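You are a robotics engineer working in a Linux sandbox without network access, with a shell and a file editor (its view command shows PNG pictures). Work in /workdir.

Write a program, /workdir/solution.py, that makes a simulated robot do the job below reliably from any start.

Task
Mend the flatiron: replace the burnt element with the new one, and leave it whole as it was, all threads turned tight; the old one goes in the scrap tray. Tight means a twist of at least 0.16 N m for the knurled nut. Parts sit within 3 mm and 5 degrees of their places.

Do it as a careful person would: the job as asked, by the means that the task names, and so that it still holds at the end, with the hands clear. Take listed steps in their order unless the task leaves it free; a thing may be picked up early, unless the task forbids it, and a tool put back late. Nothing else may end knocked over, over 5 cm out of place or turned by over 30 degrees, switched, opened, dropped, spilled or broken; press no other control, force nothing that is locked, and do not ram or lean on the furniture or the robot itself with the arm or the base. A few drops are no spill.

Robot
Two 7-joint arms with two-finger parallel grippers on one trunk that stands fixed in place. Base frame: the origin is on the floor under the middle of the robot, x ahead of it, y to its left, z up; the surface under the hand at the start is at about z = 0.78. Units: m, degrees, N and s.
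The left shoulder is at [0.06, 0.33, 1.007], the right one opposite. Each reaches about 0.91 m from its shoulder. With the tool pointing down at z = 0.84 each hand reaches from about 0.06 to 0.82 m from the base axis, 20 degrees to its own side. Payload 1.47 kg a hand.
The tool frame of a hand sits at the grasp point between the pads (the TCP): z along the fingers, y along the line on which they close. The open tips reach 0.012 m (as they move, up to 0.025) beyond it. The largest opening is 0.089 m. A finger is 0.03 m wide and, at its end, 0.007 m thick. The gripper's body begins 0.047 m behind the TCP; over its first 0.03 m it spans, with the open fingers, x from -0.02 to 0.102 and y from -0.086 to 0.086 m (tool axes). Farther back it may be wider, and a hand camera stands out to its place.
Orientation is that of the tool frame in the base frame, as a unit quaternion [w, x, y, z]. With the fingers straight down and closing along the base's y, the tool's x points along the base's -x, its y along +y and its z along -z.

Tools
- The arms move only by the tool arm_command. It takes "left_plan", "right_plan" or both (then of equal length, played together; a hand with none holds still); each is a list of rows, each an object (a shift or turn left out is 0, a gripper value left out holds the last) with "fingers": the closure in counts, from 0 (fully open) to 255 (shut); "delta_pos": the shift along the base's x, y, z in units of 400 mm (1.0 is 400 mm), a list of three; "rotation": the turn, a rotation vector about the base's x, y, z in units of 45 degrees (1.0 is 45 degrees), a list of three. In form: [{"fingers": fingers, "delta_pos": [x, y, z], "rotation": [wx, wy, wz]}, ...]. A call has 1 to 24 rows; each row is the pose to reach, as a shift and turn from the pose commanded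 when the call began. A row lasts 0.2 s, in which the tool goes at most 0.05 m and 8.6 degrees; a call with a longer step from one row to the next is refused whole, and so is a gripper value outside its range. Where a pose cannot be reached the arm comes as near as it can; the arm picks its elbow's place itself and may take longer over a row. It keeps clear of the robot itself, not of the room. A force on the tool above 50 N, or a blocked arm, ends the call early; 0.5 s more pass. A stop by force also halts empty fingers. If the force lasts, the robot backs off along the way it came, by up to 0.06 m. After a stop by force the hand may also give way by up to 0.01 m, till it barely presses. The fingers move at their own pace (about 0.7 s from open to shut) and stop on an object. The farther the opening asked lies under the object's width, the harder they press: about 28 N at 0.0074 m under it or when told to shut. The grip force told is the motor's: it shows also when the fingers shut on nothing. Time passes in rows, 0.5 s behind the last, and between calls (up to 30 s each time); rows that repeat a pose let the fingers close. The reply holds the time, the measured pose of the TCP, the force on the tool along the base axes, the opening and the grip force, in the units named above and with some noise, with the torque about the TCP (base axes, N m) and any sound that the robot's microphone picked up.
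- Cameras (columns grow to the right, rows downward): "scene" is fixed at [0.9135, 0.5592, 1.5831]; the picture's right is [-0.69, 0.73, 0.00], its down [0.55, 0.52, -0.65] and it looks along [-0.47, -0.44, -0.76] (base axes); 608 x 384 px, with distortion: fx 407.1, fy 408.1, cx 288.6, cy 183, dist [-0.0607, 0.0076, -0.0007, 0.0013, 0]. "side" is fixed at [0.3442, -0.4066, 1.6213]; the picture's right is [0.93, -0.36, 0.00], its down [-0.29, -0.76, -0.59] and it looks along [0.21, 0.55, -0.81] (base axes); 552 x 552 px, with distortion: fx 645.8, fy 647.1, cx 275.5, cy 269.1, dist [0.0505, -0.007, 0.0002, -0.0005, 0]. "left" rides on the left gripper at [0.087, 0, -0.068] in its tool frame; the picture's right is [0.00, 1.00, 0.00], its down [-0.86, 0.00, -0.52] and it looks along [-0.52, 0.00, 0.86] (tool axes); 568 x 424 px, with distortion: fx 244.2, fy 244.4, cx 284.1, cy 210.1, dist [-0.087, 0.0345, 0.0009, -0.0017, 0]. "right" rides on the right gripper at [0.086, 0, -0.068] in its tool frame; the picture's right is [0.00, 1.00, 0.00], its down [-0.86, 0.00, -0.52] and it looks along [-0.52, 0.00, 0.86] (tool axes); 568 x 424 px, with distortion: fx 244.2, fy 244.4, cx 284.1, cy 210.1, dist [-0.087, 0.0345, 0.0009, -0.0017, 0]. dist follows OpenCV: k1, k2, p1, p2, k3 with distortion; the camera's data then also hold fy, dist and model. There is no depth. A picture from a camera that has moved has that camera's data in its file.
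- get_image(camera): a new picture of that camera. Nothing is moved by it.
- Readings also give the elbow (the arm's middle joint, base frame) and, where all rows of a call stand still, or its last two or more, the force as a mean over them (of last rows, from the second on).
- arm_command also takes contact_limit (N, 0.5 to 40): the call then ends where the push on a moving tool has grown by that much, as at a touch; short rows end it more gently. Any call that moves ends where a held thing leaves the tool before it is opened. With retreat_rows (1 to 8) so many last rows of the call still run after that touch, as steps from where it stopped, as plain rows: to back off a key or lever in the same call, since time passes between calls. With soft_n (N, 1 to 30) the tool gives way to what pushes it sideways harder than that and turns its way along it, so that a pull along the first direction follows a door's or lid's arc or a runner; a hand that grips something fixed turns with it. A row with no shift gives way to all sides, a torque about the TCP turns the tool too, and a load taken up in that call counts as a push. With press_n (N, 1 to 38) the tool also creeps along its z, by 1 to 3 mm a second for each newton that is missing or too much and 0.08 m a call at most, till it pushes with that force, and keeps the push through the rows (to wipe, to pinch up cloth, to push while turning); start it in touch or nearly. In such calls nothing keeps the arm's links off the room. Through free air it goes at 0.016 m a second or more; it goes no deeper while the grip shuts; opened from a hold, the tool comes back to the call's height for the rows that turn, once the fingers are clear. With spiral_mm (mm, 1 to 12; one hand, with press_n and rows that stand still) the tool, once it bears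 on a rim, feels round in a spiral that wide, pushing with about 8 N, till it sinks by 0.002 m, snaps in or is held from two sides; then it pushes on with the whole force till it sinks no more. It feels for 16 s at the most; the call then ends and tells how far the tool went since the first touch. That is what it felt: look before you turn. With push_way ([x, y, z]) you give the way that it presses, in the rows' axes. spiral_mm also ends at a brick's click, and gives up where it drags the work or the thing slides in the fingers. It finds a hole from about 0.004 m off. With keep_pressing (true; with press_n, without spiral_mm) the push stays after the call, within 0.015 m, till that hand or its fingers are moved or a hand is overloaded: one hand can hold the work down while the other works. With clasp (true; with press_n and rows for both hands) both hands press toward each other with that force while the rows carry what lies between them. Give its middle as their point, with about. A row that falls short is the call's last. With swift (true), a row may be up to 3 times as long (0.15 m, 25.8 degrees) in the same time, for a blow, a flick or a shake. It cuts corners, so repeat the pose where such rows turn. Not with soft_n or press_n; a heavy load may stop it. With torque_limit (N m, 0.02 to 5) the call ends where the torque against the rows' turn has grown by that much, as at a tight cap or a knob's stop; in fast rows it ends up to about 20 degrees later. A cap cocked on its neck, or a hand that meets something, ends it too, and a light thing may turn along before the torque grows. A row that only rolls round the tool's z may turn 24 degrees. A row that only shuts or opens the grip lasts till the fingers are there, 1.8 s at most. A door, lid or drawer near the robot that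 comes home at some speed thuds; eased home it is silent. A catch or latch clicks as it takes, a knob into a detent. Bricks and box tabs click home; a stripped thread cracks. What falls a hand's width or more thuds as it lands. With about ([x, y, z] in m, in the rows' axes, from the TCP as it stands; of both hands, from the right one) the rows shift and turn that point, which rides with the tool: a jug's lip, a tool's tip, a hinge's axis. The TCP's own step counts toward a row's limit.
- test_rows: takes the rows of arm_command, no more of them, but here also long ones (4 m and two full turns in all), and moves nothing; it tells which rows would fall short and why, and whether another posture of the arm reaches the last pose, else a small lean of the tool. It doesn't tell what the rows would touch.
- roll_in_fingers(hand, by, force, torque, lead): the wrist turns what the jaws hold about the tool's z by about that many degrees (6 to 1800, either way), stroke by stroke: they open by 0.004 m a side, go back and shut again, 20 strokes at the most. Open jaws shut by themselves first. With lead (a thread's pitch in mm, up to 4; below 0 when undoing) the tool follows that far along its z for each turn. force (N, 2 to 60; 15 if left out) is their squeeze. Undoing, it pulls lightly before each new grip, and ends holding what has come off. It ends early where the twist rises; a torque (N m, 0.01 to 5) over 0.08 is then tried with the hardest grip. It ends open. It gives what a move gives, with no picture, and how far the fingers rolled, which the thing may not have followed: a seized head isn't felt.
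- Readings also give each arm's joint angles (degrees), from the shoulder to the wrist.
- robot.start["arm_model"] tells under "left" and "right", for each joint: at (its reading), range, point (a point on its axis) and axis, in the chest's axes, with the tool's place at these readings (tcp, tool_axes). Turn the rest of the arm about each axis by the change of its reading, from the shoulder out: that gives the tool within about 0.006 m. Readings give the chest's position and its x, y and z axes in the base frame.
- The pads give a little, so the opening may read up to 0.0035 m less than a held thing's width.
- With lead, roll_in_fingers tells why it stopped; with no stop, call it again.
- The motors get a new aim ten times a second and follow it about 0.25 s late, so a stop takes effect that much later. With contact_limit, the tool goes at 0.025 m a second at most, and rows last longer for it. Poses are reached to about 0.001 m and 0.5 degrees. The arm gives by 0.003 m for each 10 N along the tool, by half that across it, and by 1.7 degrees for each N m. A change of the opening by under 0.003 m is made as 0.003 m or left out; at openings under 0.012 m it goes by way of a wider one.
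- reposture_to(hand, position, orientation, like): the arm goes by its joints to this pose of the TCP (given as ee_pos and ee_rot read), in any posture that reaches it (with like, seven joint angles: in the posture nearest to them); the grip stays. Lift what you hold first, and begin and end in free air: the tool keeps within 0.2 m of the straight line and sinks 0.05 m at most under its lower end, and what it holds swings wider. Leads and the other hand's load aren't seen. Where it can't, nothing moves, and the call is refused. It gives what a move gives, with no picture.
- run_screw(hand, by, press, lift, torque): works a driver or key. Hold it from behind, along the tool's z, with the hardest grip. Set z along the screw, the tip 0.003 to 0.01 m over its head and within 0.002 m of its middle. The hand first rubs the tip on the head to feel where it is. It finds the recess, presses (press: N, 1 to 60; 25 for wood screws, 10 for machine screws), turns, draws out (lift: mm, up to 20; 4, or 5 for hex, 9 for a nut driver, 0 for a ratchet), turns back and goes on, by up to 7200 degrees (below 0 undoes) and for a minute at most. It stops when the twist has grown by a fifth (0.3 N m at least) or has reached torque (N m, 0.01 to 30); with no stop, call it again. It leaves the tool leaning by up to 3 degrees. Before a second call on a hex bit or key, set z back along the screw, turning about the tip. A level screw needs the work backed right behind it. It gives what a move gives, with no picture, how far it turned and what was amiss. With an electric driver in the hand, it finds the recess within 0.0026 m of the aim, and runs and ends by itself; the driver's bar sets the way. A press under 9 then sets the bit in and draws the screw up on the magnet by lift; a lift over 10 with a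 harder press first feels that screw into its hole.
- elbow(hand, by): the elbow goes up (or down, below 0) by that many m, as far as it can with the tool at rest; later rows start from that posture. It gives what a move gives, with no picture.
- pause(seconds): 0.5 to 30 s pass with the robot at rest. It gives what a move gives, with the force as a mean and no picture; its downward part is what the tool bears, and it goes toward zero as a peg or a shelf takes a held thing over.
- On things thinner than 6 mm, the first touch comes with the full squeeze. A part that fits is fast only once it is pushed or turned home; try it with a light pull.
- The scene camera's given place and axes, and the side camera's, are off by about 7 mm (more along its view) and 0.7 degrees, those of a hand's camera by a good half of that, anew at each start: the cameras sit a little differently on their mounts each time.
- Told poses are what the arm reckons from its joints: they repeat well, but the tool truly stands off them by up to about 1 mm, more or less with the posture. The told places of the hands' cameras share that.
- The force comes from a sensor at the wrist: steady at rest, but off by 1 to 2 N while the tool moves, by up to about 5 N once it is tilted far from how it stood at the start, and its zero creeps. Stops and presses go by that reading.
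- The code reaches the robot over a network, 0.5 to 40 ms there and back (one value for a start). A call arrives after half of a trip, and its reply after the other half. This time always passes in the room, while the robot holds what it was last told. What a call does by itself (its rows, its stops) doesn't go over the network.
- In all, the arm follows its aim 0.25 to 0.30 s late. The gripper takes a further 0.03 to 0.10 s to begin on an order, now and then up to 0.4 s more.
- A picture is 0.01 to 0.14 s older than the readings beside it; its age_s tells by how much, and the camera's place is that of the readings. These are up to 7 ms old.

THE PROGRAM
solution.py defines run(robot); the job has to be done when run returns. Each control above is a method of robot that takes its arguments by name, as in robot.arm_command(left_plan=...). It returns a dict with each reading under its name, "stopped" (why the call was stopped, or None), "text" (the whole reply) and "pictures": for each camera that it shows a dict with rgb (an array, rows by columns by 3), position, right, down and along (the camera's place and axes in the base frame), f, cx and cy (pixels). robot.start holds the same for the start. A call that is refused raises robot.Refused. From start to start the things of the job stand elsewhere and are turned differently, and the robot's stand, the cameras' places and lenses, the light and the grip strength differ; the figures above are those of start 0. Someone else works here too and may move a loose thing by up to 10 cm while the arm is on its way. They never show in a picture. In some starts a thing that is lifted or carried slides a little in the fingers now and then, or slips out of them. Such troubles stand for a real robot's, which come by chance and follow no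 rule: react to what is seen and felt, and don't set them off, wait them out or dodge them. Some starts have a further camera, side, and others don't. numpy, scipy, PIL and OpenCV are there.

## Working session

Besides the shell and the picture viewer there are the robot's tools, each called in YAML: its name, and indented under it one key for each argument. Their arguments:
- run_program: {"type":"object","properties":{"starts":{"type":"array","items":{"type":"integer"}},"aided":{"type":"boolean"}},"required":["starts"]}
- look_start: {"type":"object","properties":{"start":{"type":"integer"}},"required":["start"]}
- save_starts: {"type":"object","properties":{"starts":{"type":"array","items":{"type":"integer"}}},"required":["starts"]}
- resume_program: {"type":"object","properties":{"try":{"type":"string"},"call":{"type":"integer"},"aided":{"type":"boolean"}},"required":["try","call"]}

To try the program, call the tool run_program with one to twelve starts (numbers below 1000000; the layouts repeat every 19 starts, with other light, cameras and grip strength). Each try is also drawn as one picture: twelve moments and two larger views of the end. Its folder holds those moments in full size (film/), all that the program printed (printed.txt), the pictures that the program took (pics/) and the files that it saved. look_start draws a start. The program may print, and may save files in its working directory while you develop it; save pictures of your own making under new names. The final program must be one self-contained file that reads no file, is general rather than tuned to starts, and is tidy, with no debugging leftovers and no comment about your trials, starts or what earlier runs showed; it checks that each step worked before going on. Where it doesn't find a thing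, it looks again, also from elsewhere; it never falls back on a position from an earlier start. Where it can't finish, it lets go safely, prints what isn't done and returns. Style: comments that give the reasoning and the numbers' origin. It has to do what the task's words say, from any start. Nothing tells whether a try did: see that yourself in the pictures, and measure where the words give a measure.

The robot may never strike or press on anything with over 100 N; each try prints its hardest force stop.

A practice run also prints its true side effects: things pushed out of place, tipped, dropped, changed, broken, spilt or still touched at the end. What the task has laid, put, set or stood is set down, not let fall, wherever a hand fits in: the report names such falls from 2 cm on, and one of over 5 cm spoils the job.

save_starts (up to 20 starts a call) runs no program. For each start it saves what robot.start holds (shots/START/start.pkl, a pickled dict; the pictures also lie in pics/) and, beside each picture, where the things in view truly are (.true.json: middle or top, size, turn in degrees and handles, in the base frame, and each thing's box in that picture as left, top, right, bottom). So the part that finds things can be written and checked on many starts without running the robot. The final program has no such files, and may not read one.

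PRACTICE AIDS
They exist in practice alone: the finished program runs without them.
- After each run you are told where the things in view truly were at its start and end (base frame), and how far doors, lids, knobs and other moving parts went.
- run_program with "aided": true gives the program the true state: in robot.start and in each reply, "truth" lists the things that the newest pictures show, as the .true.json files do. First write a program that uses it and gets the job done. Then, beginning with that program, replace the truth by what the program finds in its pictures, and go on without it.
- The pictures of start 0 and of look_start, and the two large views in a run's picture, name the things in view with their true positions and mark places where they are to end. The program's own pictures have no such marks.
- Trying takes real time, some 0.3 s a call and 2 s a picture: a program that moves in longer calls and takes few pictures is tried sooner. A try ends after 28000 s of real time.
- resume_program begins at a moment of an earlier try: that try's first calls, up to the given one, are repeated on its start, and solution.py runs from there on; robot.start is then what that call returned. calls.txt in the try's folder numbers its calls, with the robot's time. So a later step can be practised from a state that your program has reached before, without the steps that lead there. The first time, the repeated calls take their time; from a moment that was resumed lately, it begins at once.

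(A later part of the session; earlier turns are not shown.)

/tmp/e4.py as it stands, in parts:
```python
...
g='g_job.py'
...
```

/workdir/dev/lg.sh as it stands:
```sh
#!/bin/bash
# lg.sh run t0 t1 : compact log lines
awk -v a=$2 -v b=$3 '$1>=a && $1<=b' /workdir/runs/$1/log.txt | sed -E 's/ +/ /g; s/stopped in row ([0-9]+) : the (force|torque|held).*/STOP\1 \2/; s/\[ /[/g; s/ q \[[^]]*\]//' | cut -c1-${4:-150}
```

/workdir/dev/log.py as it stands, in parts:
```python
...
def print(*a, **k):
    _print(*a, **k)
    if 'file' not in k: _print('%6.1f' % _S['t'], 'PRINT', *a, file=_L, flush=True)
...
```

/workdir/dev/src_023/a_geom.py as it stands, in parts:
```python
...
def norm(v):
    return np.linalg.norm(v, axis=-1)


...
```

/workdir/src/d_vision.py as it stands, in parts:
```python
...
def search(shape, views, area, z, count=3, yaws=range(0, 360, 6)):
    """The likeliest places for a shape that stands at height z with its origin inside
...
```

run_program:
  starts: [1012,1013,1014,1015,1016,1017,1018,1019,1020,1021,1022,1023]
  aided: true

```text
start 1012: the program ran to its end; ended at 757 s after 333 calls; force stops 0; side effects: none; picture: runs/024_start1012/film.png
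truly, at the start (base frame, m): flatiron base middle [0.641, 0.144, 0.843], turned -61.0 degrees; new element middle [0.641, 0.389, 0.805], turned -32.0 degrees; chrome hood middle [0.641, 0.144, 0.812], turned -61.0 degrees; red flatiron handle middle [0.632, 0.161, 0.853], turned -61.0 degrees; knurled nut middle [0.613, 0.197, 0.894], turned -61.0 degrees; knurled nut middle [0.661, 0.109, 0.894], turned -61.0 degrees; scrap top [0.655, -0.186, 0.784], turned -82.0 degrees; scrap tray middle [0.655, -0.186, 0.791], turned -82.0 degrees; grey silicone mat middle [0.641, 0.144, 0.782], turned -61.0 degrees
truly, at the end (base frame, m): flatiron base middle [0.641, 0.145, 0.843], turned -61.0 degrees; new element middle [0.646, 0.394, 0.805], turned -36.0 degrees; chrome hood middle [0.641, 0.145, 0.812], turned -61.0 degrees; red flatiron handle middle [0.631, 0.162, 0.853], turned -61.0 degrees; knurled nut middle [0.612, 0.197, 0.894], turned 107.0 degrees; knurled nut middle [0.66, 0.11, 0.894], turned 152.0 degrees; scrap top [0.655, -0.186, 0.784], turned -82.0 degrees; element rest middle [0.654, 0.427, 0.788], turned -83.0 degrees
SCENARIO real nut
nut: INJECTED
nut: FLIPPED
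nut: it slid past the thread, and has been turned over
The flatiron is mended, and the burnt element is in the scrap tray.
end t 757.1 pictures 38

start 1013: the program ran to its end; ended at 939 s after 417 calls; force stops 0; side effects: none; picture: runs/024_start1013/film.png
truly, at the start (base frame, m): flatiron base middle [0.712, 0.124, 0.843], turned -100.0 degrees; new element middle [0.737, 0.375, 0.804], turned -126.0 degrees; chrome hood middle [0.712, 0.124, 0.812], turned -100.0 degrees; red flatiron handle middle [0.715, 0.143, 0.853], turned -100.0 degrees; knurled nut middle [0.722, 0.183, 0.894], turned -100.0 degrees; knurled nut middle [0.705, 0.084, 0.894], turned -100.0 degrees; scrap top [0.741, -0.152, 0.784], turned -90.0 degrees
truly, at the end (base frame, m): flatiron base middle [0.694, 0.13, 0.843], turned -101.0 degrees; new element middle [0.722, 0.389, 0.806], turned -118.0 degrees; chrome hood middle [0.694, 0.13, 0.812], turned -101.0 degrees; red flatiron handle middle [0.697, 0.149, 0.853], turned -101.0 degrees; knurled nut middle [0.705, 0.189, 0.894], turned 71.0 degrees; knurled nut middle [0.686, 0.09, 0.894], turned 75.0 degrees; scrap top [0.741, -0.152, 0.784], turned -90.0 degrees
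SCENARIO real nut
nut: INJECTED
nut: the fingers did not get round it
nut: the fingers did not get round it
nut: FLIPPED
nut: it slid past the thread, and has been turned over
The flatiron is mended, and the burnt element is in the scrap tray.
end t 939.2 pictures 48

start 1014: the program ran to its end; ended at 738 s after 327 calls; force stops 0; side effects: none; picture: runs/024_start1014/film.png
truly, at the start (base frame, m): flatiron base middle [0.611, 0.102, 0.843], turned -74.0 degrees; new element middle [0.651, 0.438, 0.8], turned 149.0 degrees; chrome hood middle [0.611, 0.102, 0.812], turned -74.0 degrees; red flatiron handle middle [0.606, 0.12, 0.853], turned -74.0 degrees; knurled nut middle [0.595, 0.159, 0.894], turned -74.0 degrees; knurled nut middle [0.623, 0.063, 0.894], turned -74.0 degrees; scrap top [0.641, -0.238, 0.784], turned -85.0 degrees; grey silicone mat middle [0.611, 0.102, 0.782], turned -74.0 degrees
truly, at the end (base frame, m): flatiron base middle [0.611, 0.102, 0.843], turned -74.0 degrees; new element middle [0.651, 0.438, 0.8], turned 149.0 degrees; chrome hood middle [0.611, 0.102, 0.812], turned -74.0 degrees; red flatiron handle middle [0.606, 0.121, 0.853], turned -74.0 degrees; knurled nut middle [0.595, 0.16, 0.894], turned 121.0 degrees; knurled nut middle [0.622, 0.063, 0.894], turned 139.0 degrees; scrap top [0.641, -0.238, 0.784], turned -85.0 degrees; element rest middle [0.7, 0.416, 0.788], turned -90.0 degrees
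SCENARIO real nut
nut: INJECTED
nut: FLIPPED
nut: it slid past the thread, and has been turned over
The flatiron is mended, and the burnt element is in the scrap tray.
end t 737.9 pictures 35

start 1015: the program ran to its end; ended at 1148 s after 491 calls; force stops 0; side effects: none; picture: runs/024_start1015/film.png
truly, at the start (base frame, m): flatiron base middle [0.641, 0.2, 0.843], turned -99.0 degrees; new element middle [0.615, 0.516, 0.804], turned 161.0 degrees; chrome hood middle [0.641, 0.2, 0.812], turned -99.0 degrees; red flatiron handle middle [0.644, 0.219, 0.853], turned -99.0 degrees; knurled nut middle [0.65, 0.259, 0.894], turned -99.0 degrees; knurled nut middle [0.635, 0.16, 0.894], turned -99.0 degrees; scrap top [0.603, -0.07, 0.784], turned -89.0 degrees; scrap tray middle [0.603, -0.07, 0.791], turned -89.0 degrees
truly, at the end (base frame, m): flatiron base middle [0.643, 0.199, 0.843], turned -101.0 degrees; new element middle [0.615, 0.516, 0.804], turned 161.0 degrees; chrome hood middle [0.643, 0.199, 0.812], turned -101.0 degrees; red flatiron handle middle [0.646, 0.218, 0.853], turned -101.0 degrees; knurled nut middle [0.654, 0.258, 0.894], turned -110.0 degrees; knurled nut middle [0.635, 0.16, 0.894], turned -105.0 degrees; scrap top [0.603, -0.07, 0.784], turned -89.0 degrees; grey silicone mat middle [0.641, 0.2, 0.782], turned -99.0 degrees; element rest middle [0.665, 0.488, 0.788], turned -73.0 degrees
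SCENARIO real nut
nut: INJECTED
nut: the fingers did not get round it
nut: the fingers did not get round it
nut: the fingers did not get round it
nut: FLIPPED
nut: the fingers did not get round it
nut: the fingers did not get round it
nut: it slid past the thread, and has been turned over
The flatiron is mended, and the burnt element is in the scrap tray.
end t 1148.5 pictures 59

start 1016: the program ran to its end; ended at 877 s after 398 calls; force stops 0; side effects: none; picture: runs/024_start1016/film.png
truly, at the start (base frame, m): flatiron base middle [0.586, 0.191, 0.843], turned -70.0 degrees; new element middle [0.592, 0.486, 0.805], turned -62.0 degrees; chrome hood middle [0.586, 0.191, 0.812], turned -70.0 degrees; red flatiron handle middle [0.58, 0.209, 0.853], turned -70.0 degrees; knurled nut middle [0.566, 0.247, 0.894], turned -70.0 degrees; knurled nut middle [0.6, 0.153, 0.894], turned -70.0 degrees; scrap top [0.547, -0.097, 0.784], turned -88.0 degrees; scrap tray middle [0.547, -0.097, 0.791], turned -88.0 degrees; grey silicone mat middle [0.586, 0.191, 0.782], turned -70.0 degrees; element rest middle [0.633, 0.482, 0.788], turned -95.0 degrees
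truly, at the end (base frame, m): flatiron base middle [0.585, 0.192, 0.843], turned -71.0 degrees; new element middle [0.592, 0.486, 0.805], turned -62.0 degrees; chrome hood middle [0.585, 0.192, 0.812], turned -71.0 degrees; red flatiron handle middle [0.579, 0.21, 0.853], turned -71.0 degrees; knurled nut middle [0.566, 0.248, 0.894], turned 127.0 degrees; knurled nut middle [0.599, 0.154, 0.894], turned -1.0 degrees; scrap top [0.547, -0.097, 0.784], turned -88.0 degrees; grey silicone mat middle [0.586, 0.191, 0.782], turned -70.0 degrees; element rest middle [0.633, 0.482, 0.788], turned -95.0 degrees
truly, parts that move: bit case lid turns from 0 (shut) to 165 (open) degrees: -0 at the start, -0 to -0 on the way, -0 at the end; large fibre router front antenna turns from 4 (shut) to 95 (open) degrees: 4.4 at the start, 4.4 to 4.4 on the way, 4.4 at the end
nut: FLIPPED
SCENARIO real nut
nut: INJECTED
nut: it slid past the thread, and has been turned over
nut: it slid past the thread, and has been turned over
The flatiron is mended, and the burnt element is in the scrap tray.
end t 876.9 pictures 42

start 1017: the program ran to its end; ended at 903 s after 326 calls; force stops 0; side effects: di nut1 on the floor; picture: runs/024_start1017/film.png
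truly, at the start (base frame, m): flatiron base middle [0.707, 0.109, 0.843], turned -78.0 degrees; new element middle [0.697, 0.428, 0.804], turned 152.0 degrees; chrome hood middle [0.707, 0.109, 0.812], turned -78.0 degrees; red flatiron handle middle [0.703, 0.127, 0.853], turned -78.0 degrees; knurled nut middle [0.694, 0.167, 0.894], turned -78.0 degrees; knurled nut middle [0.715, 0.069, 0.894], turned -78.0 degrees; scrap top [0.746, -0.197, 0.784], turned -85.0 degrees; grey silicone mat middle [0.707, 0.109, 0.782], turned -78.0 degrees
truly, at the end (base frame, m): flatiron base middle [0.685, 0.118, 0.843], turned -78.0 degrees; new element middle [0.7, 0.428, 0.804], turned 151.0 degrees; chrome hood middle [0.685, 0.118, 0.812], turned -78.0 degrees; red flatiron handle middle [0.681, 0.137, 0.853], turned -78.0 degrees; knurled nut middle [0.637, 0.505, 0.786], turned -102.0 degrees; knurled nut middle [0.676, 0.946, 0.012], turned 77.0 degrees; scrap top [0.746, -0.197, 0.784], turned -85.0 degrees
nut: FLIPPED
SCENARIO real nut
nut: INJECTED
nut: the fingers did not get round it
nut: the fingers did not get round it
nut: the fingers did not get round it
nut: the fingers did not get round it
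nut: the fingers did not get round it
nut: the fingers did not get round it
nut: the fingers did not get round it
nut: the fingers did not get round it
nut: the fingers did not get round it
Stopped: the nut could not be put in its place. Not done: taking off the nut, screwing a nut on, screwing a nut on.
end t 903.0 pictures 58

start 1018: the program ran to its end; ended at 864 s after 398 calls; force stops 0; side effects: none; picture: runs/024_start1018/film.png
truly, at the start (base frame, m): flatiron base middle [0.523, 0.102, 0.843], turned -93.0 degrees; new element middle [0.619, 0.405, 0.802], turned -171.0 degrees; chrome hood middle [0.523, 0.102, 0.812], turned -93.0 degrees; red flatiron handle middle [0.525, 0.121, 0.853], turned -93.0 degrees; knurled nut middle [0.527, 0.161, 0.894], turned -93.0 degrees; knurled nut middle [0.521, 0.062, 0.894], turned -93.0 degrees; scrap top [0.59, -0.216, 0.784], turned -80.0 degrees; scrap tray middle [0.59, -0.216, 0.791], turned -80.0 degrees; grey silicone mat middle [0.523, 0.102, 0.782], turned -93.0 degrees
truly, at the end (base frame, m): flatiron base middle [0.523, 0.104, 0.843], turned -94.0 degrees; new element middle [0.629, 0.405, 0.802], turned -174.0 degrees; chrome hood middle [0.523, 0.104, 0.812], turned -94.0 degrees; red flatiron handle middle [0.524, 0.123, 0.853], turned -94.0 degrees; knurled nut middle [0.527, 0.163, 0.894], turned -95.0 degrees; knurled nut middle [0.52, 0.063, 0.894], turned 169.0 degrees; scrap top [0.59, -0.216, 0.784], turned -80.0 degrees; element rest middle [0.636, 0.361, 0.788], turned -83.0 degrees; grey silicone mat middle [0.524, 0.102, 0.782], turned -93.0 degrees
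truly, parts that move: large fibre router front antenna turns from 4 (shut) to 95 (open) degrees: 4.4 at the start, 4.4 to 4.4 on the way, 4.4 at the end
SCENARIO real nut
nut: INJECTED
nut: FLIPPED
nut: it slid past the thread, and has been turned over
nut: the fingers did not get round it
The flatiron is mended, and the burnt element is in the scrap tray.
end t 864.4 pictures 43

start 1019: the program ran to its end; ended at 888 s after 399 calls; force stops 0; side effects: none; picture: runs/024_start1019/film.png
truly, at the start (base frame, m): flatiron base middle [0.584, 0.15, 0.843], turned -97.0 degrees; new element middle [0.602, 0.522, 0.804], turned 59.0 degrees; chrome hood middle [0.584, 0.15, 0.812], turned -97.0 degrees; red flatiron handle middle [0.587, 0.169, 0.853], turned -97.0 degrees; knurled nut middle [0.592, 0.209, 0.894], turned -97.0 degrees; knurled nut middle [0.579, 0.11, 0.894], turned -97.0 degrees; scrap top [0.578, -0.128, 0.784], turned -90.0 degrees; grey silicone mat middle [0.584, 0.15, 0.782], turned -97.0 degrees; element rest middle [0.619, 0.449, 0.788], turned -98.0 degrees; scrap tray middle [0.578, -0.128, 0.791], turned -90.0 degrees
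truly, at the end (base frame, m): flatiron base middle [0.584, 0.15, 0.843], turned -97.0 degrees; new element middle [0.602, 0.522, 0.804], turned 59.0 degrees; chrome hood middle [0.584, 0.15, 0.812], turned -97.0 degrees; red flatiron handle middle [0.586, 0.169, 0.853], turned -97.0 degrees; knurled nut middle [0.592, 0.209, 0.894], turned 64.0 degrees; knurled nut middle [0.579, 0.11, 0.894], turned 25.0 degrees; scrap top [0.578, -0.128, 0.784], turned -90.0 degrees; element rest middle [0.619, 0.449, 0.788], turned -98.0 degrees; grey silicone mat middle [0.584, 0.15, 0.782], turned -97.0 degrees
truly, parts that move: large fibre router front antenna turns from 4 (shut) to 95 (open) degrees: 4.4 at the start, 4.4 to 4.4 on the way, 4.4 at the end; bit case lid turns from 0 (shut) to 165 (open) degrees: -0 at the start, -0 to -0 on the way, -0 at the end
nut: the fingers did not get round it
nut: the fingers did not get round it
SCENARIO real nut
nut: INJECTED
nut: the fingers did not get round it
nut: the fingers did not get round it
The flatiron is mended, and the burnt element is in the scrap tray.
end t 888.4 pictures 47

start 1020: the program ran to its end; ended at 750 s after 335 calls; force stops 0; side effects: none; picture: runs/024_start1020/film.png
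truly, at the start (base frame, m): flatiron base middle [0.59, 0.087, 0.843], turned -96.0 degrees; new element middle [0.565, 0.359, 0.802], turned 103.0 degrees; chrome hood middle [0.59, 0.087, 0.812], turned -96.0 degrees; red flatiron handle middle [0.592, 0.106, 0.853], turned -96.0 degrees; knurled nut middle [0.596, 0.146, 0.894], turned -96.0 degrees; knurled nut middle [0.586, 0.047, 0.894], turned -96.0 degrees; scrap top [0.572, -0.21, 0.784], turned -76.0 degrees; scrap tray middle [0.572, -0.21, 0.791], turned -76.0 degrees; grey silicone mat middle [0.59, 0.087, 0.782], turned -96.0 degrees
truly, at the end (base frame, m): flatiron base middle [0.589, 0.088, 0.843], turned -96.0 degrees; new element middle [0.568, 0.352, 0.802], turned 101.0 degrees; chrome hood middle [0.589, 0.089, 0.812], turned -96.0 degrees; red flatiron handle middle [0.592, 0.108, 0.853], turned -96.0 degrees; knurled nut middle [0.596, 0.148, 0.894], turned -121.0 degrees; knurled nut middle [0.585, 0.048, 0.894], turned 23.0 degrees; scrap top [0.572, -0.21, 0.784], turned -76.0 degrees; element rest middle [0.622, 0.348, 0.788], turned -81.0 degrees
SCENARIO real nut
nut: INJECTED
nut: FLIPPED
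nut: it slid past the thread, and has been turned over
The flatiron is mended, and the burnt element is in the scrap tray.
end t 750.0 pictures 35

start 1021: the program ran to its end; ended at 985 s after 452 calls; force stops 0; side effects: none; picture: runs/024_start1021/film.png
truly, at the start (base frame, m): flatiron base middle [0.572, 0.194, 0.843], turned -93.0 degrees; new element middle [0.567, 0.517, 0.798], turned -154.0 degrees; chrome hood middle [0.572, 0.194, 0.812], turned -93.0 degrees; red flatiron handle middle [0.573, 0.213, 0.853], turned -93.0 degrees; knurled nut middle [0.575, 0.253, 0.894], turned -93.0 degrees; knurled nut middle [0.57, 0.153, 0.894], turned -93.0 degrees; scrap top [0.579, -0.135, 0.784], turned -92.0 degrees; grey silicone mat middle [0.572, 0.194, 0.782], turned -93.0 degrees
truly, at the end (base frame, m): flatiron base middle [0.572, 0.195, 0.843], turned -94.0 degrees; new element middle [0.567, 0.517, 0.798], turned -154.0 degrees; chrome hood middle [0.572, 0.195, 0.812], turned -94.0 degrees; red flatiron handle middle [0.573, 0.214, 0.853], turned -94.0 degrees; knurled nut middle [0.576, 0.254, 0.894], turned 126.0 degrees; knurled nut middle [0.569, 0.155, 0.894], turned 83.0 degrees; scrap top [0.579, -0.135, 0.784], turned -92.0 degrees; grey silicone mat middle [0.572, 0.194, 0.782], turned -93.0 degrees; element rest middle [0.66, 0.452, 0.788], turned -89.0 degrees
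truly, parts that move: large fibre router front antenna turns from 4 (shut) to 95 (open) degrees: 4.4 at the start, 4.4 to 4.4 on the way, 4.4 at the end; bit case lid turns from 0 (shut) to 165 (open) degrees: -0 at the start, -0 to -0 on the way, -0 at the end
SCENARIO real nut
nut: INJECTED
nut: FLIPPED
nut: it slipped out of the fingers
nut: it slid past the thread, and has been turned over
nut: it slid past the thread, and has been turned over
The flatiron is mended, and the burnt element is in the scrap tray.
end t 984.7 pictures 48

start 1022: the program ran to its end; ended at 774 s after 344 calls; force stops 0; side effects: none; picture: runs/024_start1022/film.png
truly, at the start (base frame, m): flatiron base middle [0.663, 0.079, 0.843], turned -80.0 degrees; new element middle [0.663, 0.438, 0.804], turned 98.0 degrees; chrome hood middle [0.663, 0.079, 0.812], turned -80.0 degrees; red flatiron handle middle [0.66, 0.097, 0.853], turned -80.0 degrees; knurled nut middle [0.654, 0.137, 0.894], turned -80.0 degrees; knurled nut middle [0.67, 0.039, 0.894], turned -80.0 degrees; scrap top [0.652, -0.202, 0.784], turned -87.0 degrees; grey silicone mat middle [0.664, 0.079, 0.782], turned -80.0 degrees
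truly, at the end (base frame, m): flatiron base middle [0.663, 0.079, 0.843], turned -81.0 degrees; new element middle [0.663, 0.438, 0.804], turned 98.0 degrees; chrome hood middle [0.663, 0.079, 0.812], turned -81.0 degrees; red flatiron handle middle [0.66, 0.098, 0.853], turned -81.0 degrees; knurled nut middle [0.653, 0.138, 0.894], turned 99.0 degrees; knurled nut middle [0.669, 0.039, 0.894], turned 76.0 degrees; scrap top [0.652, -0.202, 0.784], turned -87.0 degrees; element rest middle [0.715, 0.388, 0.788], turned -58.0 degrees
nut: FLIPPED
SCENARIO real nut
nut: INJECTED
nut: it slid past the thread, and has been turned over
The flatiron is mended, and the burnt element is in the scrap tray.
end t 774.0 pictures 35

start 1023: the program ran to its end; ended at 850 s after 371 calls; force stops 0; side effects: none; picture: runs/024_start1023/film.png
truly, at the start (base frame, m): flatiron base middle [0.503, 0.144, 0.843], turned -97.0 degrees; new element middle [0.556, 0.356, 0.802], turned -27.0 degrees; chrome hood middle [0.503, 0.144, 0.812], turned -97.0 degrees; red flatiron handle middle [0.505, 0.163, 0.853], turned -97.0 degrees; knurled nut middle [0.51, 0.203, 0.894], turned -97.0 degrees; knurled nut middle [0.498, 0.103, 0.894], turned -97.0 degrees; scrap top [0.517, -0.143, 0.784], turned -98.0 degrees; grey silicone mat middle [0.503, 0.144, 0.782], turned -97.0 degrees; scrap tray middle [0.517, -0.143, 0.791], turned -98.0 degrees; element rest middle [0.581, 0.42, 0.788], turned -94.0 degrees
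truly, at the end (base frame, m): flatiron base middle [0.503, 0.145, 0.843], turned -97.0 degrees; new element middle [0.556, 0.356, 0.802], turned -27.0 degrees; chrome hood middle [0.502, 0.145, 0.812], turned -97.0 degrees; red flatiron handle middle [0.505, 0.164, 0.853], turned -97.0 degrees; knurled nut middle [0.51, 0.204, 0.894], turned 160.0 degrees; knurled nut middle [0.498, 0.105, 0.894], turned -90.0 degrees; scrap top [0.517, -0.143, 0.784], turned -98.0 degrees; element rest middle [0.581, 0.42, 0.788], turned -94.0 degrees; grey silicone mat middle [0.503, 0.144, 0.782], turned -97.0 degrees
truly, parts that move: large fibre router front antenna turns from 4 (shut) to 95 (open) degrees: 4.4 at the start, 4.4 to 4.4 on the way, 4.4 at the end; bit case lid turns from 0 (shut) to 165 (open) degrees: -0 at the start, -0 to -0 on the way, -0 at the end
nut: FLIPPED
SCENARIO real nut
nut: INJECTED
nut: it slid past the thread, and has been turned over
nut: the fingers did not get round it
The flatiron is mended, and the burnt element is in the scrap tray.
end t 849.5 pictures 41
```

```bash
cd /workdir; for r in 1013 1015 1018 1019 1023; do echo == $r; grep -E "HUNT|FIT nut|PRINT|SCENARIO|GRIP|TURN_OVER" runs/024_start$r/log.txt | sed -E 's/ +/ /g; s/\[ /[/g' | awk '/did not get/{print p3; print p2; print p1; print} {p3=p2;p2=p1;p1=$0}' | cut -c1-170; done
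```

```text
== 1013
 177.2 HUNT nut
 193.1 FIT nut [11, 12, 13] g26 score 0.61 tone 0.71 seen 191 (718.3 312.5 792.8 | 112.0 0.0 -90.2) ERR [-0.2 0.2 0.7] yaw 179.1 tilt 90
 193.1 GRIP -1 (-0.0 -14.8 5.9 | -90.0 -89.8 -180.0) -> (712.8 310.2 807.5 | -158.0 0.0 0.0)
 215.5 PRINT nut: the fingers did not get round it
 218.0 HUNT nut
 230.5 FIT nut [14, 15, 16] g26 score 0.68 tone 0.67 seen 166 (707.4 307.6 792.8 | -69.8 -0.0 -89.4) ERR [0. -0.4 0.9] yaw -1.8 tilt 90
 230.5 GRIP -1 (0.0 -14.6 6.1 | 90.0 -89.4 0.0) -> (713.0 309.6 807.5 | 20.2 0.0 0.0)
 249.8 PRINT nut: the fingers did not get round it
== 1015
 232.9 FIT nut [13] g1 score 0.64 tone 0.83 seen 87 (703.1 374.8 780.0 | -79.7 0.0 0.0) ERR [-0.9 -0.2 0. ] yaw 0.3 tilt 0
 235.9 FIT nut [14] g1 score 0.65 tone 0.86 seen 87 (703.0 374.7 780.1 | -79.7 0.0 -0.0) ERR [-1. -0.3 0.1] yaw 0.3 tilt 0
 235.9 FIT nut [14] g1 score 0.65 tone 0.86 seen 87 (703.0 374.7 780.0 | -79.7 0.0 0.0) ERR [-1. -0.3 0. ] yaw 0.3 tilt 0
 243.5 PRINT nut: the fingers did not get round it
 245.9 HUNT nut
 256.3 FIT nut [15, 16, 17] g26 score 0.71 tone 0.84 seen 263 (703.4 374.2 781.1 | -155.9 0.9 2.3) ERR [-0.8 -0.6 1.1] yaw -75.9 tilt 0
 256.3 FIT nut [15, 16, 17] g1 score 0.70 tone 0.84 seen 262 (703.2 374.4 780.0 | -155.9 0.0 0.0) ERR [-0.8 -0.6 0. ] yaw -75.9 tilt 0
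 281.4 PRINT nut: the fingers did not get round it
 374.2 FIT nut [23] g1 score 0.64 tone 0.66 seen 87 (682.1 366.7 780.0 | -96.4 -0.0 -0.1) ERR [-0.9 -0.3 0. ] yaw -74.4 tilt 0
 374.2 FIT nut [23] g1 score 0.64 tone 0.66 seen 87 (682.1 366.7 780.0 | -96.4 0.0 0.0) ERR [-0.9 -0.3 0. ] yaw -74.4 tilt 0
 374.2 GRIP 14 (0.0 0.0 27.5 | -165.0 0.0 0.0) -> (682.1 366.7 807.5 | 98.6 0.0 0.0)
 382.9 PRINT nut: the fingers did not get round it
 614.1 FIT nut [30, 31, 32] g1 score 0.72 tone 0.84 seen 262 (539.7 582.0 780.0 | 101.2 0.0 0.0) ERR [-0.3 -1. 0. ] yaw -151.8 tilt 180
 638.5 FIT nut [34] g1 score 0.72 tone 0.73 seen 87 (696.8 352.2 780.0 | 59.7 -0.0 0.0) ERR [-1.2 -0.8 0. ] yaw -74.3 tilt 0
 638.5 FIT nut [34] g1 score 0.72 tone 0.73 seen 87 (696.8 352.2 780.0 | 59.7 0.0 0.0) ERR [-1.2 -0.8 0. ] yaw -74.3 tilt 0
 647.1 PRINT nut: the fingers did not get round it
 679.4 GRIP 3 (0.0 0.0 27.5 | 30.0 0.0 0.0) -> (697.1 352.0 807.5 | 89.7 0.0 0.0)
 734.3 FIT nut [40] g1 score 0.72 tone 0.73 seen 87 (697.5 353.1 780.1 | 59.7 0.0 0.0) ERR [-0.5 0.1 0.1] yaw -66.3 tilt 0
 734.3 FIT nut [40] g1 score 0.72 tone 0.73 seen 87 (697.5 353.1 780.0 | 59.7 0.0 0.0) ERR [-0.5 0.1 0. ] yaw -66.3 tilt 0
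 742.8 PRINT nut: the fingers did not get round it
== 1018
 637.8 HUNT nut
 649.7 FIT nut [31, 32, 33] g26 score 0.78 tone 0.78 seen 262 (536.7 448.6 781.1 | 114.9 -0.3 -2.9) ERR [0.4 -0.6 1.1] yaw -9.1 tilt 0
 649.7 FIT nut [31, 32, 33] g1 score 0.77 tone 0.78 seen 262 (536.3 448.3 780.0 | 114.9 0.0 0.0) ERR [0.3 -0.7 0. ] yaw -9.1 tilt 0
 677.4 PRINT nut: the fingers did not get round it
== 1019
 154.5 SCENARIO flip
 154.5 TURN_OVER nut
 165.6 FIT nut [10] g1 score 0.81 tone 0.57 seen 74 (480.0 7.6 921.8 | -69.8 -0.5 0.2) ERR [-1. -0.3 -0.2] yaw 163.2 tilt 0
 207.8 PRINT nut: the fingers did not get round it
 210.1 HUNT nut
 223.4 FIT nut [11, 12, 13] g26 score 0.80 tone 0.56 seen 263 (491.8 -16.7 781.1 | -69.8 -0.4 -0.8) ERR [-1.2 -0.6 1.1] yaw -0.8 tilt 180
 223.4 FIT nut [11, 12, 13] g1 score 0.79 tone 0.56 seen 263 (491.9 -16.7 780.0 | -69.8 0.0 0.0) ERR [-1.1 -0.7 0. ] yaw -0.8 tilt 180
 246.8 PRINT nut: the fingers did not get round it
 487.5 FIT nut [26] g1 score 0.82 tone 0.50 seen 63 (591.4 208.6 892.9 | -96.9 0.2 0.1) ERR [0.4 -0.4 -0.1] yaw -0.9 tilt 179
 489.1 TURN_OVER nut
 497.6 FIT nut [27] g1 score 0.83 tone 0.55 seen 63 (479.8 8.5 921.1 | -70.1 1.3 -0.1) ERR [-0.2 0.4 -0.9] yaw -0.1 tilt 180
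 538.2 PRINT nut: the fingers did not get round it
 540.5 HUNT nut
 554.3 FIT nut [28, 29, 30] g26 score 0.82 tone 0.58 seen 262 (491.9 -18.8 781.1 | -70.1 0.5 -1.5) ERR [-0.9 -0.8 1.1] yaw 177.0 tilt 0
 554.3 FIT nut [28, 29, 30] g1 score 0.81 tone 0.58 seen 262 (492.2 -18.9 780.0 | -70.0 0.0 0.0) ERR [-0.8 -0.9 0. ] yaw 177.0 tilt 0
 578.3 PRINT nut: the fingers did not get round it
== 1023
 508.4 HUNT nut
 522.9 FIT nut [24, 25, 26] g26 score 0.72 tone 0.64 seen 260 (434.5 -25.5 781.3 | -102.5 3.0 -0.3) ERR [0.5 0.2 1.3] yaw 80.5 tilt 0
 522.9 FIT nut [24, 25, 26] g1 score 0.71 tone 0.64 seen 262 (434.5 -26.0 780.0 | -102.5 0.0 0.0) ERR [0.5 0. 0. ] yaw 80.5 tilt 0
 551.1 PRINT nut: the fingers did not get round it
```

```bash
cd /workdir; echo 1013; dev/lg.sh 024_start1013 200 218 | grep -v FIT| tail -9;  dev/lg.sh 024_start1013 238 252 | grep -v FIT| tail -9; echo 1015; dev/lg.sh 024_start1015 235 246 | grep -v FIT | tail -7;  dev/lg.sh 024_start1015 272 283 | grep -v FIT | tail -6; echo 1018; dev/lg.sh 024_start1018 660 679 | grep -v FIT | tail -9; echo 1019;  dev/lg.sh 024_start1019 170 208 | grep -v FIT; dev/lg.sh 024_start1019 236 248 | grep -v FIT | tail -7; echo 1023;  dev/lg.sh 024_start1023 540 552 | grep -v FIT | tail -7
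```

```text
1013
 208.5 . (713.1 310.3 949.5 | -157.9 -0.2 0.1) lag [0.3 0.1 -0.5] F [-0.2 0.2 0.5] tz 0.0 op 54.9 0.1 
 208.5 GRASP nut
 213.8 . (712.4 310.1 831.6 | -157.7 -0.2 0.1) lag [-0.4 -0.1 -0.5] F [0.1 0.3 0.6] tz 0.0 op 54.9 0.1 
 215.5 . (713.1 309.7 813.9 | -157.9 -0.1 -0.0) lag [0.3 -0.5 6.4] F [0.1 0.2 1.4] tz -0.01 op 54.9 0.5 STOP6 force
 215.5 PRINT nut: the fingers did not get round it
 215.5 RELEASE
 216.5 . (712.6 309.7 844.6 | -157.7 -0.1 0.1) lag [-0.5 0. 0.7] F [0.1 0.3 0.4] tz -0.01 op 54.9 0.0 
 218.0 . (712.3 309.7 950.5 | -157.9 -0.1 0.1) lag [-0.8 0. 0.5] F [-0.2 0.5 0.6] tz -0.01 op 54.9 0.0 
 218.0 HUNT nut
 241.6 . (713.2 310.1 984.5 | 20.1 0.0 -0.0) lag [0.2 0.5 -0.5] F [-0.1 0.3 0.6] tz 0.0 op 54.9 0.0 
 242.7 . (712.6 309.4 950.4 | 20.3 0.0 -0.0) lag [-0.4 -0.2 0.4] F [-0.1 0.5 0.5] tz 0.0 op 54.9 0.1 
 242.7 GRASP nut
 248.1 . (712.6 309.4 832.3 | 20.3 0.0 -0.0) lag [-0.4 -0.2 0.2] F [0.3 0.4 0.3] tz 0.0 op 54.9 0.0 
 249.8 . (713.4 309.2 813.8 | 20.3 -0.1 0.1) lag [0.4 -0.4 6.3] F [0. 0.7 1.9] tz 0.01 op 55.2 0.6 STOP6 force
 249.8 PRINT nut: the fingers did not get round it
 249.8 RELEASE
 250.9 . (713.2 309.3 843.8 | 20.3 0.0 -0.1) lag [-0.2 0.1 0. ] F [0.1 0.2 0.4] tz 0.0 op 54.9 0.1 
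1015
 241.7 . (702.6 374.9 831.7 | -79.6 0.2 0.0) lag [-0.4 0.2 -0.4] F [-0.3 0.4 0.3] tz 0.02 op 54.4 0.1 
 243.5 . (703.3 374.8 810.8 | -79.6 0.2 0.0) lag [0.3 0.1 3.3] F [-0.5 0.2 1.1] tz 0.02 op 54.4 0.4 STOP6 force
 243.5 PRINT nut: the fingers did not get round it
 243.5 RELEASE
 244.5 . (703.7 374.6 840.7 | -79.6 0.1 0.1) lag [0.4 -0.2 -0.1] F [-0.3 0.2 0.3] tz 0.02 op 54.4 0.1 
 245.9 . (703.4 374.8 950.3 | -79.7 -0.0 0.2) lag [0.1 0. 0.3] F [-0.3 0.6 0.7] tz -0.01 op 54.4 0.1 
 245.9 HUNT nut
 274.1 GRASP nut
 279.5 . (703.4 374.5 831.9 | -155.9 0.1 0.1) lag [0.2 0.1 -0.2] F [-0.2 0. 0.3] tz 0.02 op 54.4 0.1 
 281.4 . (703.3 373.9 810.8 | -155.9 0.0 -0.0) lag [0.1 -0.5 3.3] F [-0.8 0.1 0.7] tz 0.02 op 54.4 0.2 STOP6 force
 281.4 PRINT nut: the fingers did not get round it
 281.4 RELEASE
 282.4 . (703.6 373.4 841.1 | -155.9 0.1 0.1) lag [0.3 -0.5 0.3] F [-0.3 -0.1 0.2] tz 0.02 op 54.4 0.1 
1018
 664.9 . (524.2 113.6 985.6 | -93.4 0.2 0.1) lag [-0. 0.1 0.6] F [-0.6 0.2 0. ] tz 0.0 op 55.0 0.1 
 669.0 . (535.9 448.3 985.4 | 114.9 0.4 -0.1) lag [-0.4 0. 0.4] F [-0.5 0. 0.1] tz 0.01 op 55.0 0.1 
 670.1 . (536.6 448.4 949.7 | 114.8 0.2 -0.1) lag [0.3 0.1 -0.3] F [-0.2 0. 0.4] tz 0.01 op 55.0 0.1 
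 670.1 GRASP nut
 675.5 . (536.4 448.1 831.8 | 114.8 0.3 -0.0) lag [0.1 -0.2 -0.3] F [-0.1 -0.2 0.2] tz 0.01 op 55.0 0.1 
 677.4 . (537.2 448.0 810.3 | 114.8 0.4 -0.1) lag [0.9 -0.3 2.8] F [-0.8 -0.2 0.8] tz 0.01 op 55.0 0.2 STOP6 force
 677.4 PRINT nut: the fingers did not get round it
 677.4 RELEASE
 678.3 . (536.9 448.3 839.9 | 114.8 0.2 -0.1) lag [-0.3 0.3 -0.4] F [-0.2 0.1 -0.1] tz 0.0 op 55.0 0.0 
1019
 171.2 . (480.3 7.2 832.8 | -69.8 0.4 0.2) lag [0.2 0. 0.4] F [0.3 -0.2 0. ] tz 0.01 op 26.0 28.0 
 172.8 . (480.0 7.2 813.5 | -69.8 0.4 0.2) lag [-0.2 0.1 0.6] F [0.1 -0.4 -0.3] tz 0.0 op 26.0 28.1 
 174.3 . (480.5 7.2 808.1 | -69.8 0.4 0.2) lag [0.3 0.1 8.2] F [0.5 -0.3 0.4] tz 0.01 op 26.0 27.5 STOP5 force
 175.3 . (480.4 7.2 808.1 | -69.8 0.4 0.2) lag [-0.1 0. 8.2] F [0.5 -0.2 0.5] tz 0.01 op 26.0 28.1 STOP3 force
 175.3 RELEASE
 176.7 . (480.4 7.2 808.1 | -69.8 0.4 0.2) lag [0. 0. 0.] F [0.4 -0.1 0.4] tz 0.0 op 54.7 0.0 
 177.6 . (480.4 7.0 838.1 | -69.8 0.4 0.2) lag [0. -0.2 -0. ] F [0.1 -0.2 0.3] tz -0.01 op 54.7 0.1 
 178.9 . (480.1 7.3 949.8 | -69.8 0.4 0.2) lag [-0.3 0.1 -0.2] F [0.5 -0.2 0.2] tz 0.0 op 54.7 0.0 
 178.9 => True cpu 0.0
 179.9 . (479.9 6.8 984.6 | -69.8 0.4 0.2) lag [-0.5 -0.4 -0.4] F [0.4 -0.2 0.2] tz 0.0 op 54.7 0.1 
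 182.0 . (476.2 18.5 984.8 | -69.7 -60.2 -0.4) lag [-0.1 0. -0.2] F [0.2 0. 0.5] tz -0.03 op 54.7 0.0 
 183.1 . (476.4 18.4 950.3 | -69.8 -60.1 -0.2) lag [0.1 -0.1 0.3] F [0.4 -0.3 0.3] tz -0.05 op 54.7 0.1 
 183.1 GRASP nut
 188.4 . (476.4 18.4 833.3 | -69.8 -60.1 -0.2) lag [0.1 -0.1 -0.3] F [0.5 -0.1 0.3] tz -0.07 op 54.7 0.1 
 190.4 . (476.8 18.3 804.9 | -69.8 -60.1 -0.2) lag [0.5 -0.2 0.4] F [0.5 -0.5 0.2] tz -0.05 op 54.7 0.0 
 191.7 . (476.7 18.5 805.6 | -69.8 -60.3 -0.1) lag [0.4 0. 1.1] F [1.4 0.1 2.8] tz -0.03 op 26.0 27.8 
 192.7 . (476.0 18.9 824.6 | -69.9 -60.2 -0.1) lag [-0.3 0.4 0.1] F [0.5 -0.2 -0.2] tz -0.06 op 26.0 28.1 
 197.7 . (487.6 -7.3 830.7 | -69.6 19.5 0.0) lag [0.9 2.6 0.9] F [0. -0.3 -0.1] tz 0.0 op 26.0 28.2 
 198.4 . (486.9 -7.5 830.5 | -69.7 19.4 -0.0) lag [0.2 2.4 40.5] F [0.3 -0.3 -0.1] tz 0.01 op 26.0 28.6 left hand out of reach, approached as far as t
 200.1 . (486.6 -7.5 820.6 | -69.7 19.4 -0.0) lag [-0.1 2.4 40.6] F [0.1 -0.4 -0.4] tz 0.01 op 26.0 27.8 
 201.5 . (486.6 -7.5 820.6 | -69.7 19.4 -0.0) lag [-0.1 2.4 40.6] F [0.1 -0.5 0.2] tz 0.0 op 54.7 0.0 
 202.6 . (488.7 -6.0 855.5 | -69.3 19.5 0.0) lag [2. 3.9 40.5] F [0.3 -0.2 0.1] tz 0.01 op 54.7 0.1 
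 205.5 . (476.3 21.1 879.5 | -69.5 -60.3 -0.2) lag [0. 2.6 40. ] F [0.5 0. 0.3] tz -0.06 op 54.7 0.0 
 205.5 GRASP nut
 207.8 . (476.5 21.0 844.7 | -69.5 -60.3 -0.2) lag [0.2 2.5 40.2] F [0.6 -0.1 0.2] tz -0.07 op 54.7 0.1 
 207.8 PRINT nut: the fingers did not get round it
 207.8 RELEASE
 240.2 . (492.0 -16.7 949.9 | -69.8 0.0 0.0) lag [0.1 0. -0.1] F [0.5 -0.2 0.1] tz -0.01 op 54.7 0.1 
 240.2 GRASP nut
 245.6 . (492.3 -16.6 832.0 | -69.8 0.2 0.0) lag [0.4 0.1 -0.1] F [0.4 -0.1 0.4] tz 0.0 op 54.7 0.0 
 246.8 . (492.1 -17.2 824.1 | -69.8 -0.0 0.2) lag [0.2 -0.5 16.6] F [0.2 0.2 1.2] tz 0.02 op 55.2 0.6 STOP4 force
 246.8 PRINT nut: the fingers did not get round it
 246.8 RELEASE
 247.8 . (492.0 -17.0 854.4 | -69.8 -0.0 0.2) lag [-0.1 0.2 0.3] F [0.4 -0.1 0.2] tz 0.01 op 54.7 0.1 
1023
 542.6 . (435.1 -24.6 984.5 | -102.3 -0.1 -0.2) lag [0.6 1.4 -0.5] F [0.3 -0.2 0. ] tz 0.01 op 54.7 0.1 
 544.5 . (434.9 -26.0 949.9 | -102.5 -0.1 -0.2) lag [0.4 -0. -0.1] F [0.2 0.1 0. ] tz 0.0 op 54.7 0.0 
 544.5 GRASP nut
 549.9 . (434.3 -25.9 832.0 | -102.5 -0.1 -0.2) lag [-0.2 0.1 -0.1] F [0.2 0. -0.1] tz 0.0 op 54.7 0.1 
 551.1 . (434.6 -26.2 823.9 | -102.5 -0.0 -0.2) lag [0.1 -0.2 16.4] F [0.3 -0.2 0.3] tz 0.0 op 54.7 0.0 STOP4 force
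 551.1 PRINT nut: the fingers did not get round it
 551.1 RELEASE
```

```bash
cd /workdir; grep -h "out of reach" runs/02[124]*/log.txt | sed -E 's/.*q \[[^]]*\]//' | cut -c1-330 | sed -E 's/[0-9.]+/N/g' | sort | uniq -c; grep -c "out of reach" runs/0{17,18,21,22,24}*/log.txt | grep -v ":0"; grep -B1 -A2 "out of reach" runs/024_start1019/log.txt | sed -E 's/ +/ /g' | cut -c1-400
python3 - <<'P'
import re,glob,numpy as np
# calls that ended unstopped far from their aim
for f in sorted(glob.glob('/workdir/runs/0*_start*/log.txt')):
    if int(f.split('/')[3][:3])<18: continue
    n=0;first=None
    for l in open(f):
        m=re.search(r'lag \[([^\]]*)\].* q \[[^\]]*\](.*)',l)
        if m and 'stopped' not in m[2] and float(l.split()[0])>10:
            v=np.array(m[1].split(),float)
            if np.linalg.norm(v)>4: n+=1; first=first or (l.split()[0],v,m[2][:60])
    if n: print(f.split('/')[3],n,first)
P
```

```text
      3   left hand out of reach, approached as far as the arm can: row N (row N: joint N at its end (N is at the shoulder); short by N m and N degrees)
     35   left hand out of reach, approached as far as the arm can: row N (row N: the arm is stretched; short by N m and N degrees)
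      1   left hand out of reach, approached as far as the arm can: row N (row N: the arm would meet the robot's body; short by N m and N degrees)
runs/021_start1/log.txt:12
runs/021_start200/log.txt:10
runs/021_start3/log.txt:1
runs/021_start4/log.txt:8
runs/022_start382/log.txt:1
runs/022_start394/log.txt:1
runs/024_start1015/log.txt:3
runs/024_start1019/log.txt:3
 197.7 . (487.6 -7.3 830.7 | -69.6 19.5 0.0) lag [0.9 2.6 0.9] F [ 0. -0.3 -0.1] tz 0.0 op 26.0 28.2 q [175 -87 8] 
 198.4 . (486.9 -7.5 830.5 | -69.7 19.4 -0.0) lag [ 0.2 2.4 40.5] F [ 0.3 -0.3 -0.1] tz 0.01 op 26.0 28.6 q [175 -87 9] left hand out of reach, approached as far as the arm can: row 1 (row 1: joint 1 at its end (1 is at the shoulder); short by 0.003 m and 0.0 degrees)
 200.1 . (486.6 -7.5 820.6 | -69.7 19.4 -0.0) lag [-0.1 2.4 40.6] F [ 0.1 -0.4 -0.4] tz 0.01 op 26.0 27.8 q [175 -88 9] 
 201.5 . (486.6 -7.5 820.6 | -69.7 19.4 -0.0) lag [-0.1 2.4 40.6] F [ 0.1 -0.5 0.2] tz 0.0 op 54.7 0.0 q [175 -88 9] 
--
 528.4 . (486.3 -7.5 830.4 | -69.8 19.7 0.3) lag [-0.3 2.2 0.6] F [ 0.4 -0.6 -0.4] tz 0.02 op 24.8 27.6 q [175 -88 8] 
 529.6 . (486.5 -7.2 826.6 | -69.8 19.6 0.2) lag [-0.1 2.5 36.6] F [ 0.5 -0.6 -0.4] tz 0.02 op 24.8 27.7 q [175 -89 8] left hand out of reach, approached as far as the arm can: row 3 (row 3: joint 1 at its end (1 is at the shoulder); short by 0.003 m and 0.0 degrees)
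 531.3 . (486.6 -7.4 816.5 | -70.0 19.7 0.2) lag [ 0. 2.3 36.5] F [ 0.6 -0.6 -0.6] tz 0.03 op 24.8 28.1 q [175 -89 8] 
 532.4 . (486.6 -7.5 816.5 | -70.0 19.7 0.2) lag [ 0. 2.2 36.5] F [ 0.6 -0.6 -0.2] tz 0.03 op 54.7 0.1 q [175 -89 8] 
 533.2 . (488.4 -5.6 842.8 | -69.4 19.5 -0.0) lag [ 1.8 4.1 27.8] F [1.1 0. 0.3] tz 0.05 op 54.7 0.1 q [175 -93 7] left hand out of reach, approached as far as the arm can: row 1 (row 1: joint 1 at its end (1 is at the shoulder); short by 0.009 m and 0.0 degrees)
 535.9 . (477.1 22.2 867.2 | -69.1 -60.2 -0.9) lag [ 0.8 3.5 27.7] F [ 0.9 -0.4 0. ] tz -0.09 op 54.7 0.0 q [ 115 -101 7] 
 535.9 GRASP nut
018_start211 1 ('78.9', array([ 0.4,  0.3, -5. ]), ' ')
019_start16 25 ('484.2', array([-15.2,   7.4,  23.1]), '  left hand out of reach, approached as far as the arm can: ')
021_start1 25 ('169.9', array([0.2, 4. , 0.3]), ' ')
021_start200 26 ('93.7', array([-0.4, -0. , -5.4]), ' ')
021_start3 6 ('168.1', array([-0.4, -0.1,  6.7]), '  left hand out of reach, approached as far as the arm can: ')
021_start4 22 ('684.9', array([-17.6,  11.1,  -0.2]), '  left hand out of reach, approached as far as the arm can: ')
022_start382 7 ('79.7', array([ 0.4,  0.1, -5. ]), ' ')
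022_start386 1 ('77.7', array([-0.4,  0.1, -5.8]), ' ')
022_start390 1 ('78.6', array([-0.4, -0. , -5.4]), ' ')
022_start394 2 ('343.7', array([-26.3,  17.6,   0.4]), '  left hand out of reach, approached as far as the arm can: ')
024_start1013 1 ('95.0', array([-0.2, -0.5, -5.4]), ' ')
024_start1015 8 ('356.3', array([ 6.7, -1.1, -0.6]), '  left hand out of reach, approached as far as the arm can: ')
024_start1017 1 ('95.5', array([-0.1,  0.2, -5.4]), ' ')
024_start1019 18 ('198.4', array([ 0.2,  2.4, 40.5]), '  left hand out of reach, approached as far as the arm can: ')
```

```bash
cd /workdir; grep -E "FIT nut \[[0-9]+, " runs/024_start1017/log.txt | sed -E 's/ +/ /g' | cut -c1-150 | head -24; python3 - <<'P'
import re,glob,numpy as np
R=[]
for f in sorted(glob.glob('/workdir/runs/024_start*/log.txt')):
    for l in open(f):
        m=re.search(r'FIT nut \[\d+, .*score (\S+) tone (\S+) seen (\d+).*ERR \[([^\]]*)\]',l)
        if m: R.append((float(m[1]),float(m[2]),int(m[3]),np.linalg.norm(np.array(m[4].split(),float))))
R=np.array(R); g=R[R[:,3]<3]; print('true',len(g),g.min(0),np.percentile(g,10,axis=0)); print('near',R[(R[:,3]>=3)&(R[:,3]<20)])
P
dev/lg.sh 024_start1019 178 200 400 >/dev/null; awk '$1>=177 && $1<=199' runs/024_start1019/log.txt | grep -o "^ *[0-9.]* \|q \[[^]]*\]" | tr '\n' ' '
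```

```text
 250.6 FIT nut [12, 13, 14] g26 score 0.73 tone 0.82 seen 262 (636.7 506.1 781.3 | -80.0 0.7 0.7) ERR [-0.4 1. 1.3] yaw 22.0 tilt 180
 250.6 FIT nut [12, 13, 14] g1 score 0.73 tone 0.82 seen 263 (636.6 505.9 780.0 | -80.0 0.0 0.0) ERR [-0.4 0.9 0. ] yaw 22.0 tilt 180
 345.6 FIT nut [16, 17, 18] g26 score 0.37 tone 0.05 seen 150 (678.5 66.8 818.4 | 138.3 -2.1 -5.5) ERR [ 41.3 -438.8 38.4] yaw -119.8 tilt 180
 363.1 FIT nut [16, 17, 18, 19, 20] g26 score 0.76 tone 0.50 seen 92 (767.8 458.1 779.6 | 140.9 6.3 27.2) ERR [132.1 -44.4 -1.1] yaw -118.6 tilt 180
 419.3 FIT nut [21, 22, 23] g26 score 0.51 tone 0.38 seen 232 (759.9 470.4 786.2 | 172.6 0.4 -95.0) ERR [122.2 -40.5 -0.3] yaw -85.0 tilt 180
 464.2 FIT nut [24, 25, 26, 27, 28] g26 score 0.57 tone 0.36 seen 301 (754.3 468.9 782.9 | 173.2 0.6 -82.9) ERR [116.6 -42. -2.3] yaw -84.3 tilt 180
 530.1 FIT nut [29, 30, 31, 32, 33] g26 score 0.49 tone 0.37 seen 265 (761.1 468.8 794.4 | 171.4 0.1 -93.8) ERR [123.2 -42.1 8. ] yaw -86.4 tilt 180
 590.7 FIT nut [34, 35, 36, 37, 38] g26 score 0.53 tone 0.43 seen 246 (750.5 471.5 785.7 | -5.8 -0.2 92.5) ERR [112.9 -39.5 -0.6] yaw 96.5 tilt 180
 661.5 FIT nut [39, 40, 41, 42, 43] g26 score 0.57 tone 0.37 seen 292 (750.6 469.5 783.2 | -7.6 -0.3 82.3) ERR [112.8 -41.3 -2. ] yaw 94.7 tilt 180
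 728.3 FIT nut [44, 45, 46, 47, 48] g26 score 0.53 tone 0.38 seen 167 (749.3 467.8 784.6 | -7.4 0.0 94.7) ERR [111.5 -43.1 -1.9] yaw 94.6 tilt 180
 794.4 FIT nut [49, 50, 51, 52, 53] g26 score 0.53 tone 0.40 seen 166 (743.8 468.5 784.6 | -7.1 -0.0 94.5) ERR [106.1 -42.4 -1.9] yaw 94.9 tilt 180
 856.2 FIT nut [54, 55, 56, 57, 58] g26 score 0.71 tone 0.42 seen 89 (736.1 465.6 768.5 | -7.1 0.0 84.5) ERR [ 98.4 -45.3 -17. ] yaw 94.8 tilt 180
true 78 [  0.36   0.48 166.     0.  ] [  0.671        0.58       262.           0.38816654]
near [[  0.61         0.68       199.           3.04302481]]
 177.6  q [ 45  -8 -34]  178.9  q [ 44  -7 -33]  178.9   179.9  q [ 44  -7 -33]  182.0  q [112 -74 -95]  183.1  q [119 -81 -99]  183.1   188.4  q [ 130  -98 -112]  190.4  q [ 132 -102 -113]  191.7  q [ 131 -102 -113]  192.7  q [ 131 -100 -111]  197.7  q [175 -87   8]  198.4  q [175 -87   9] 
```

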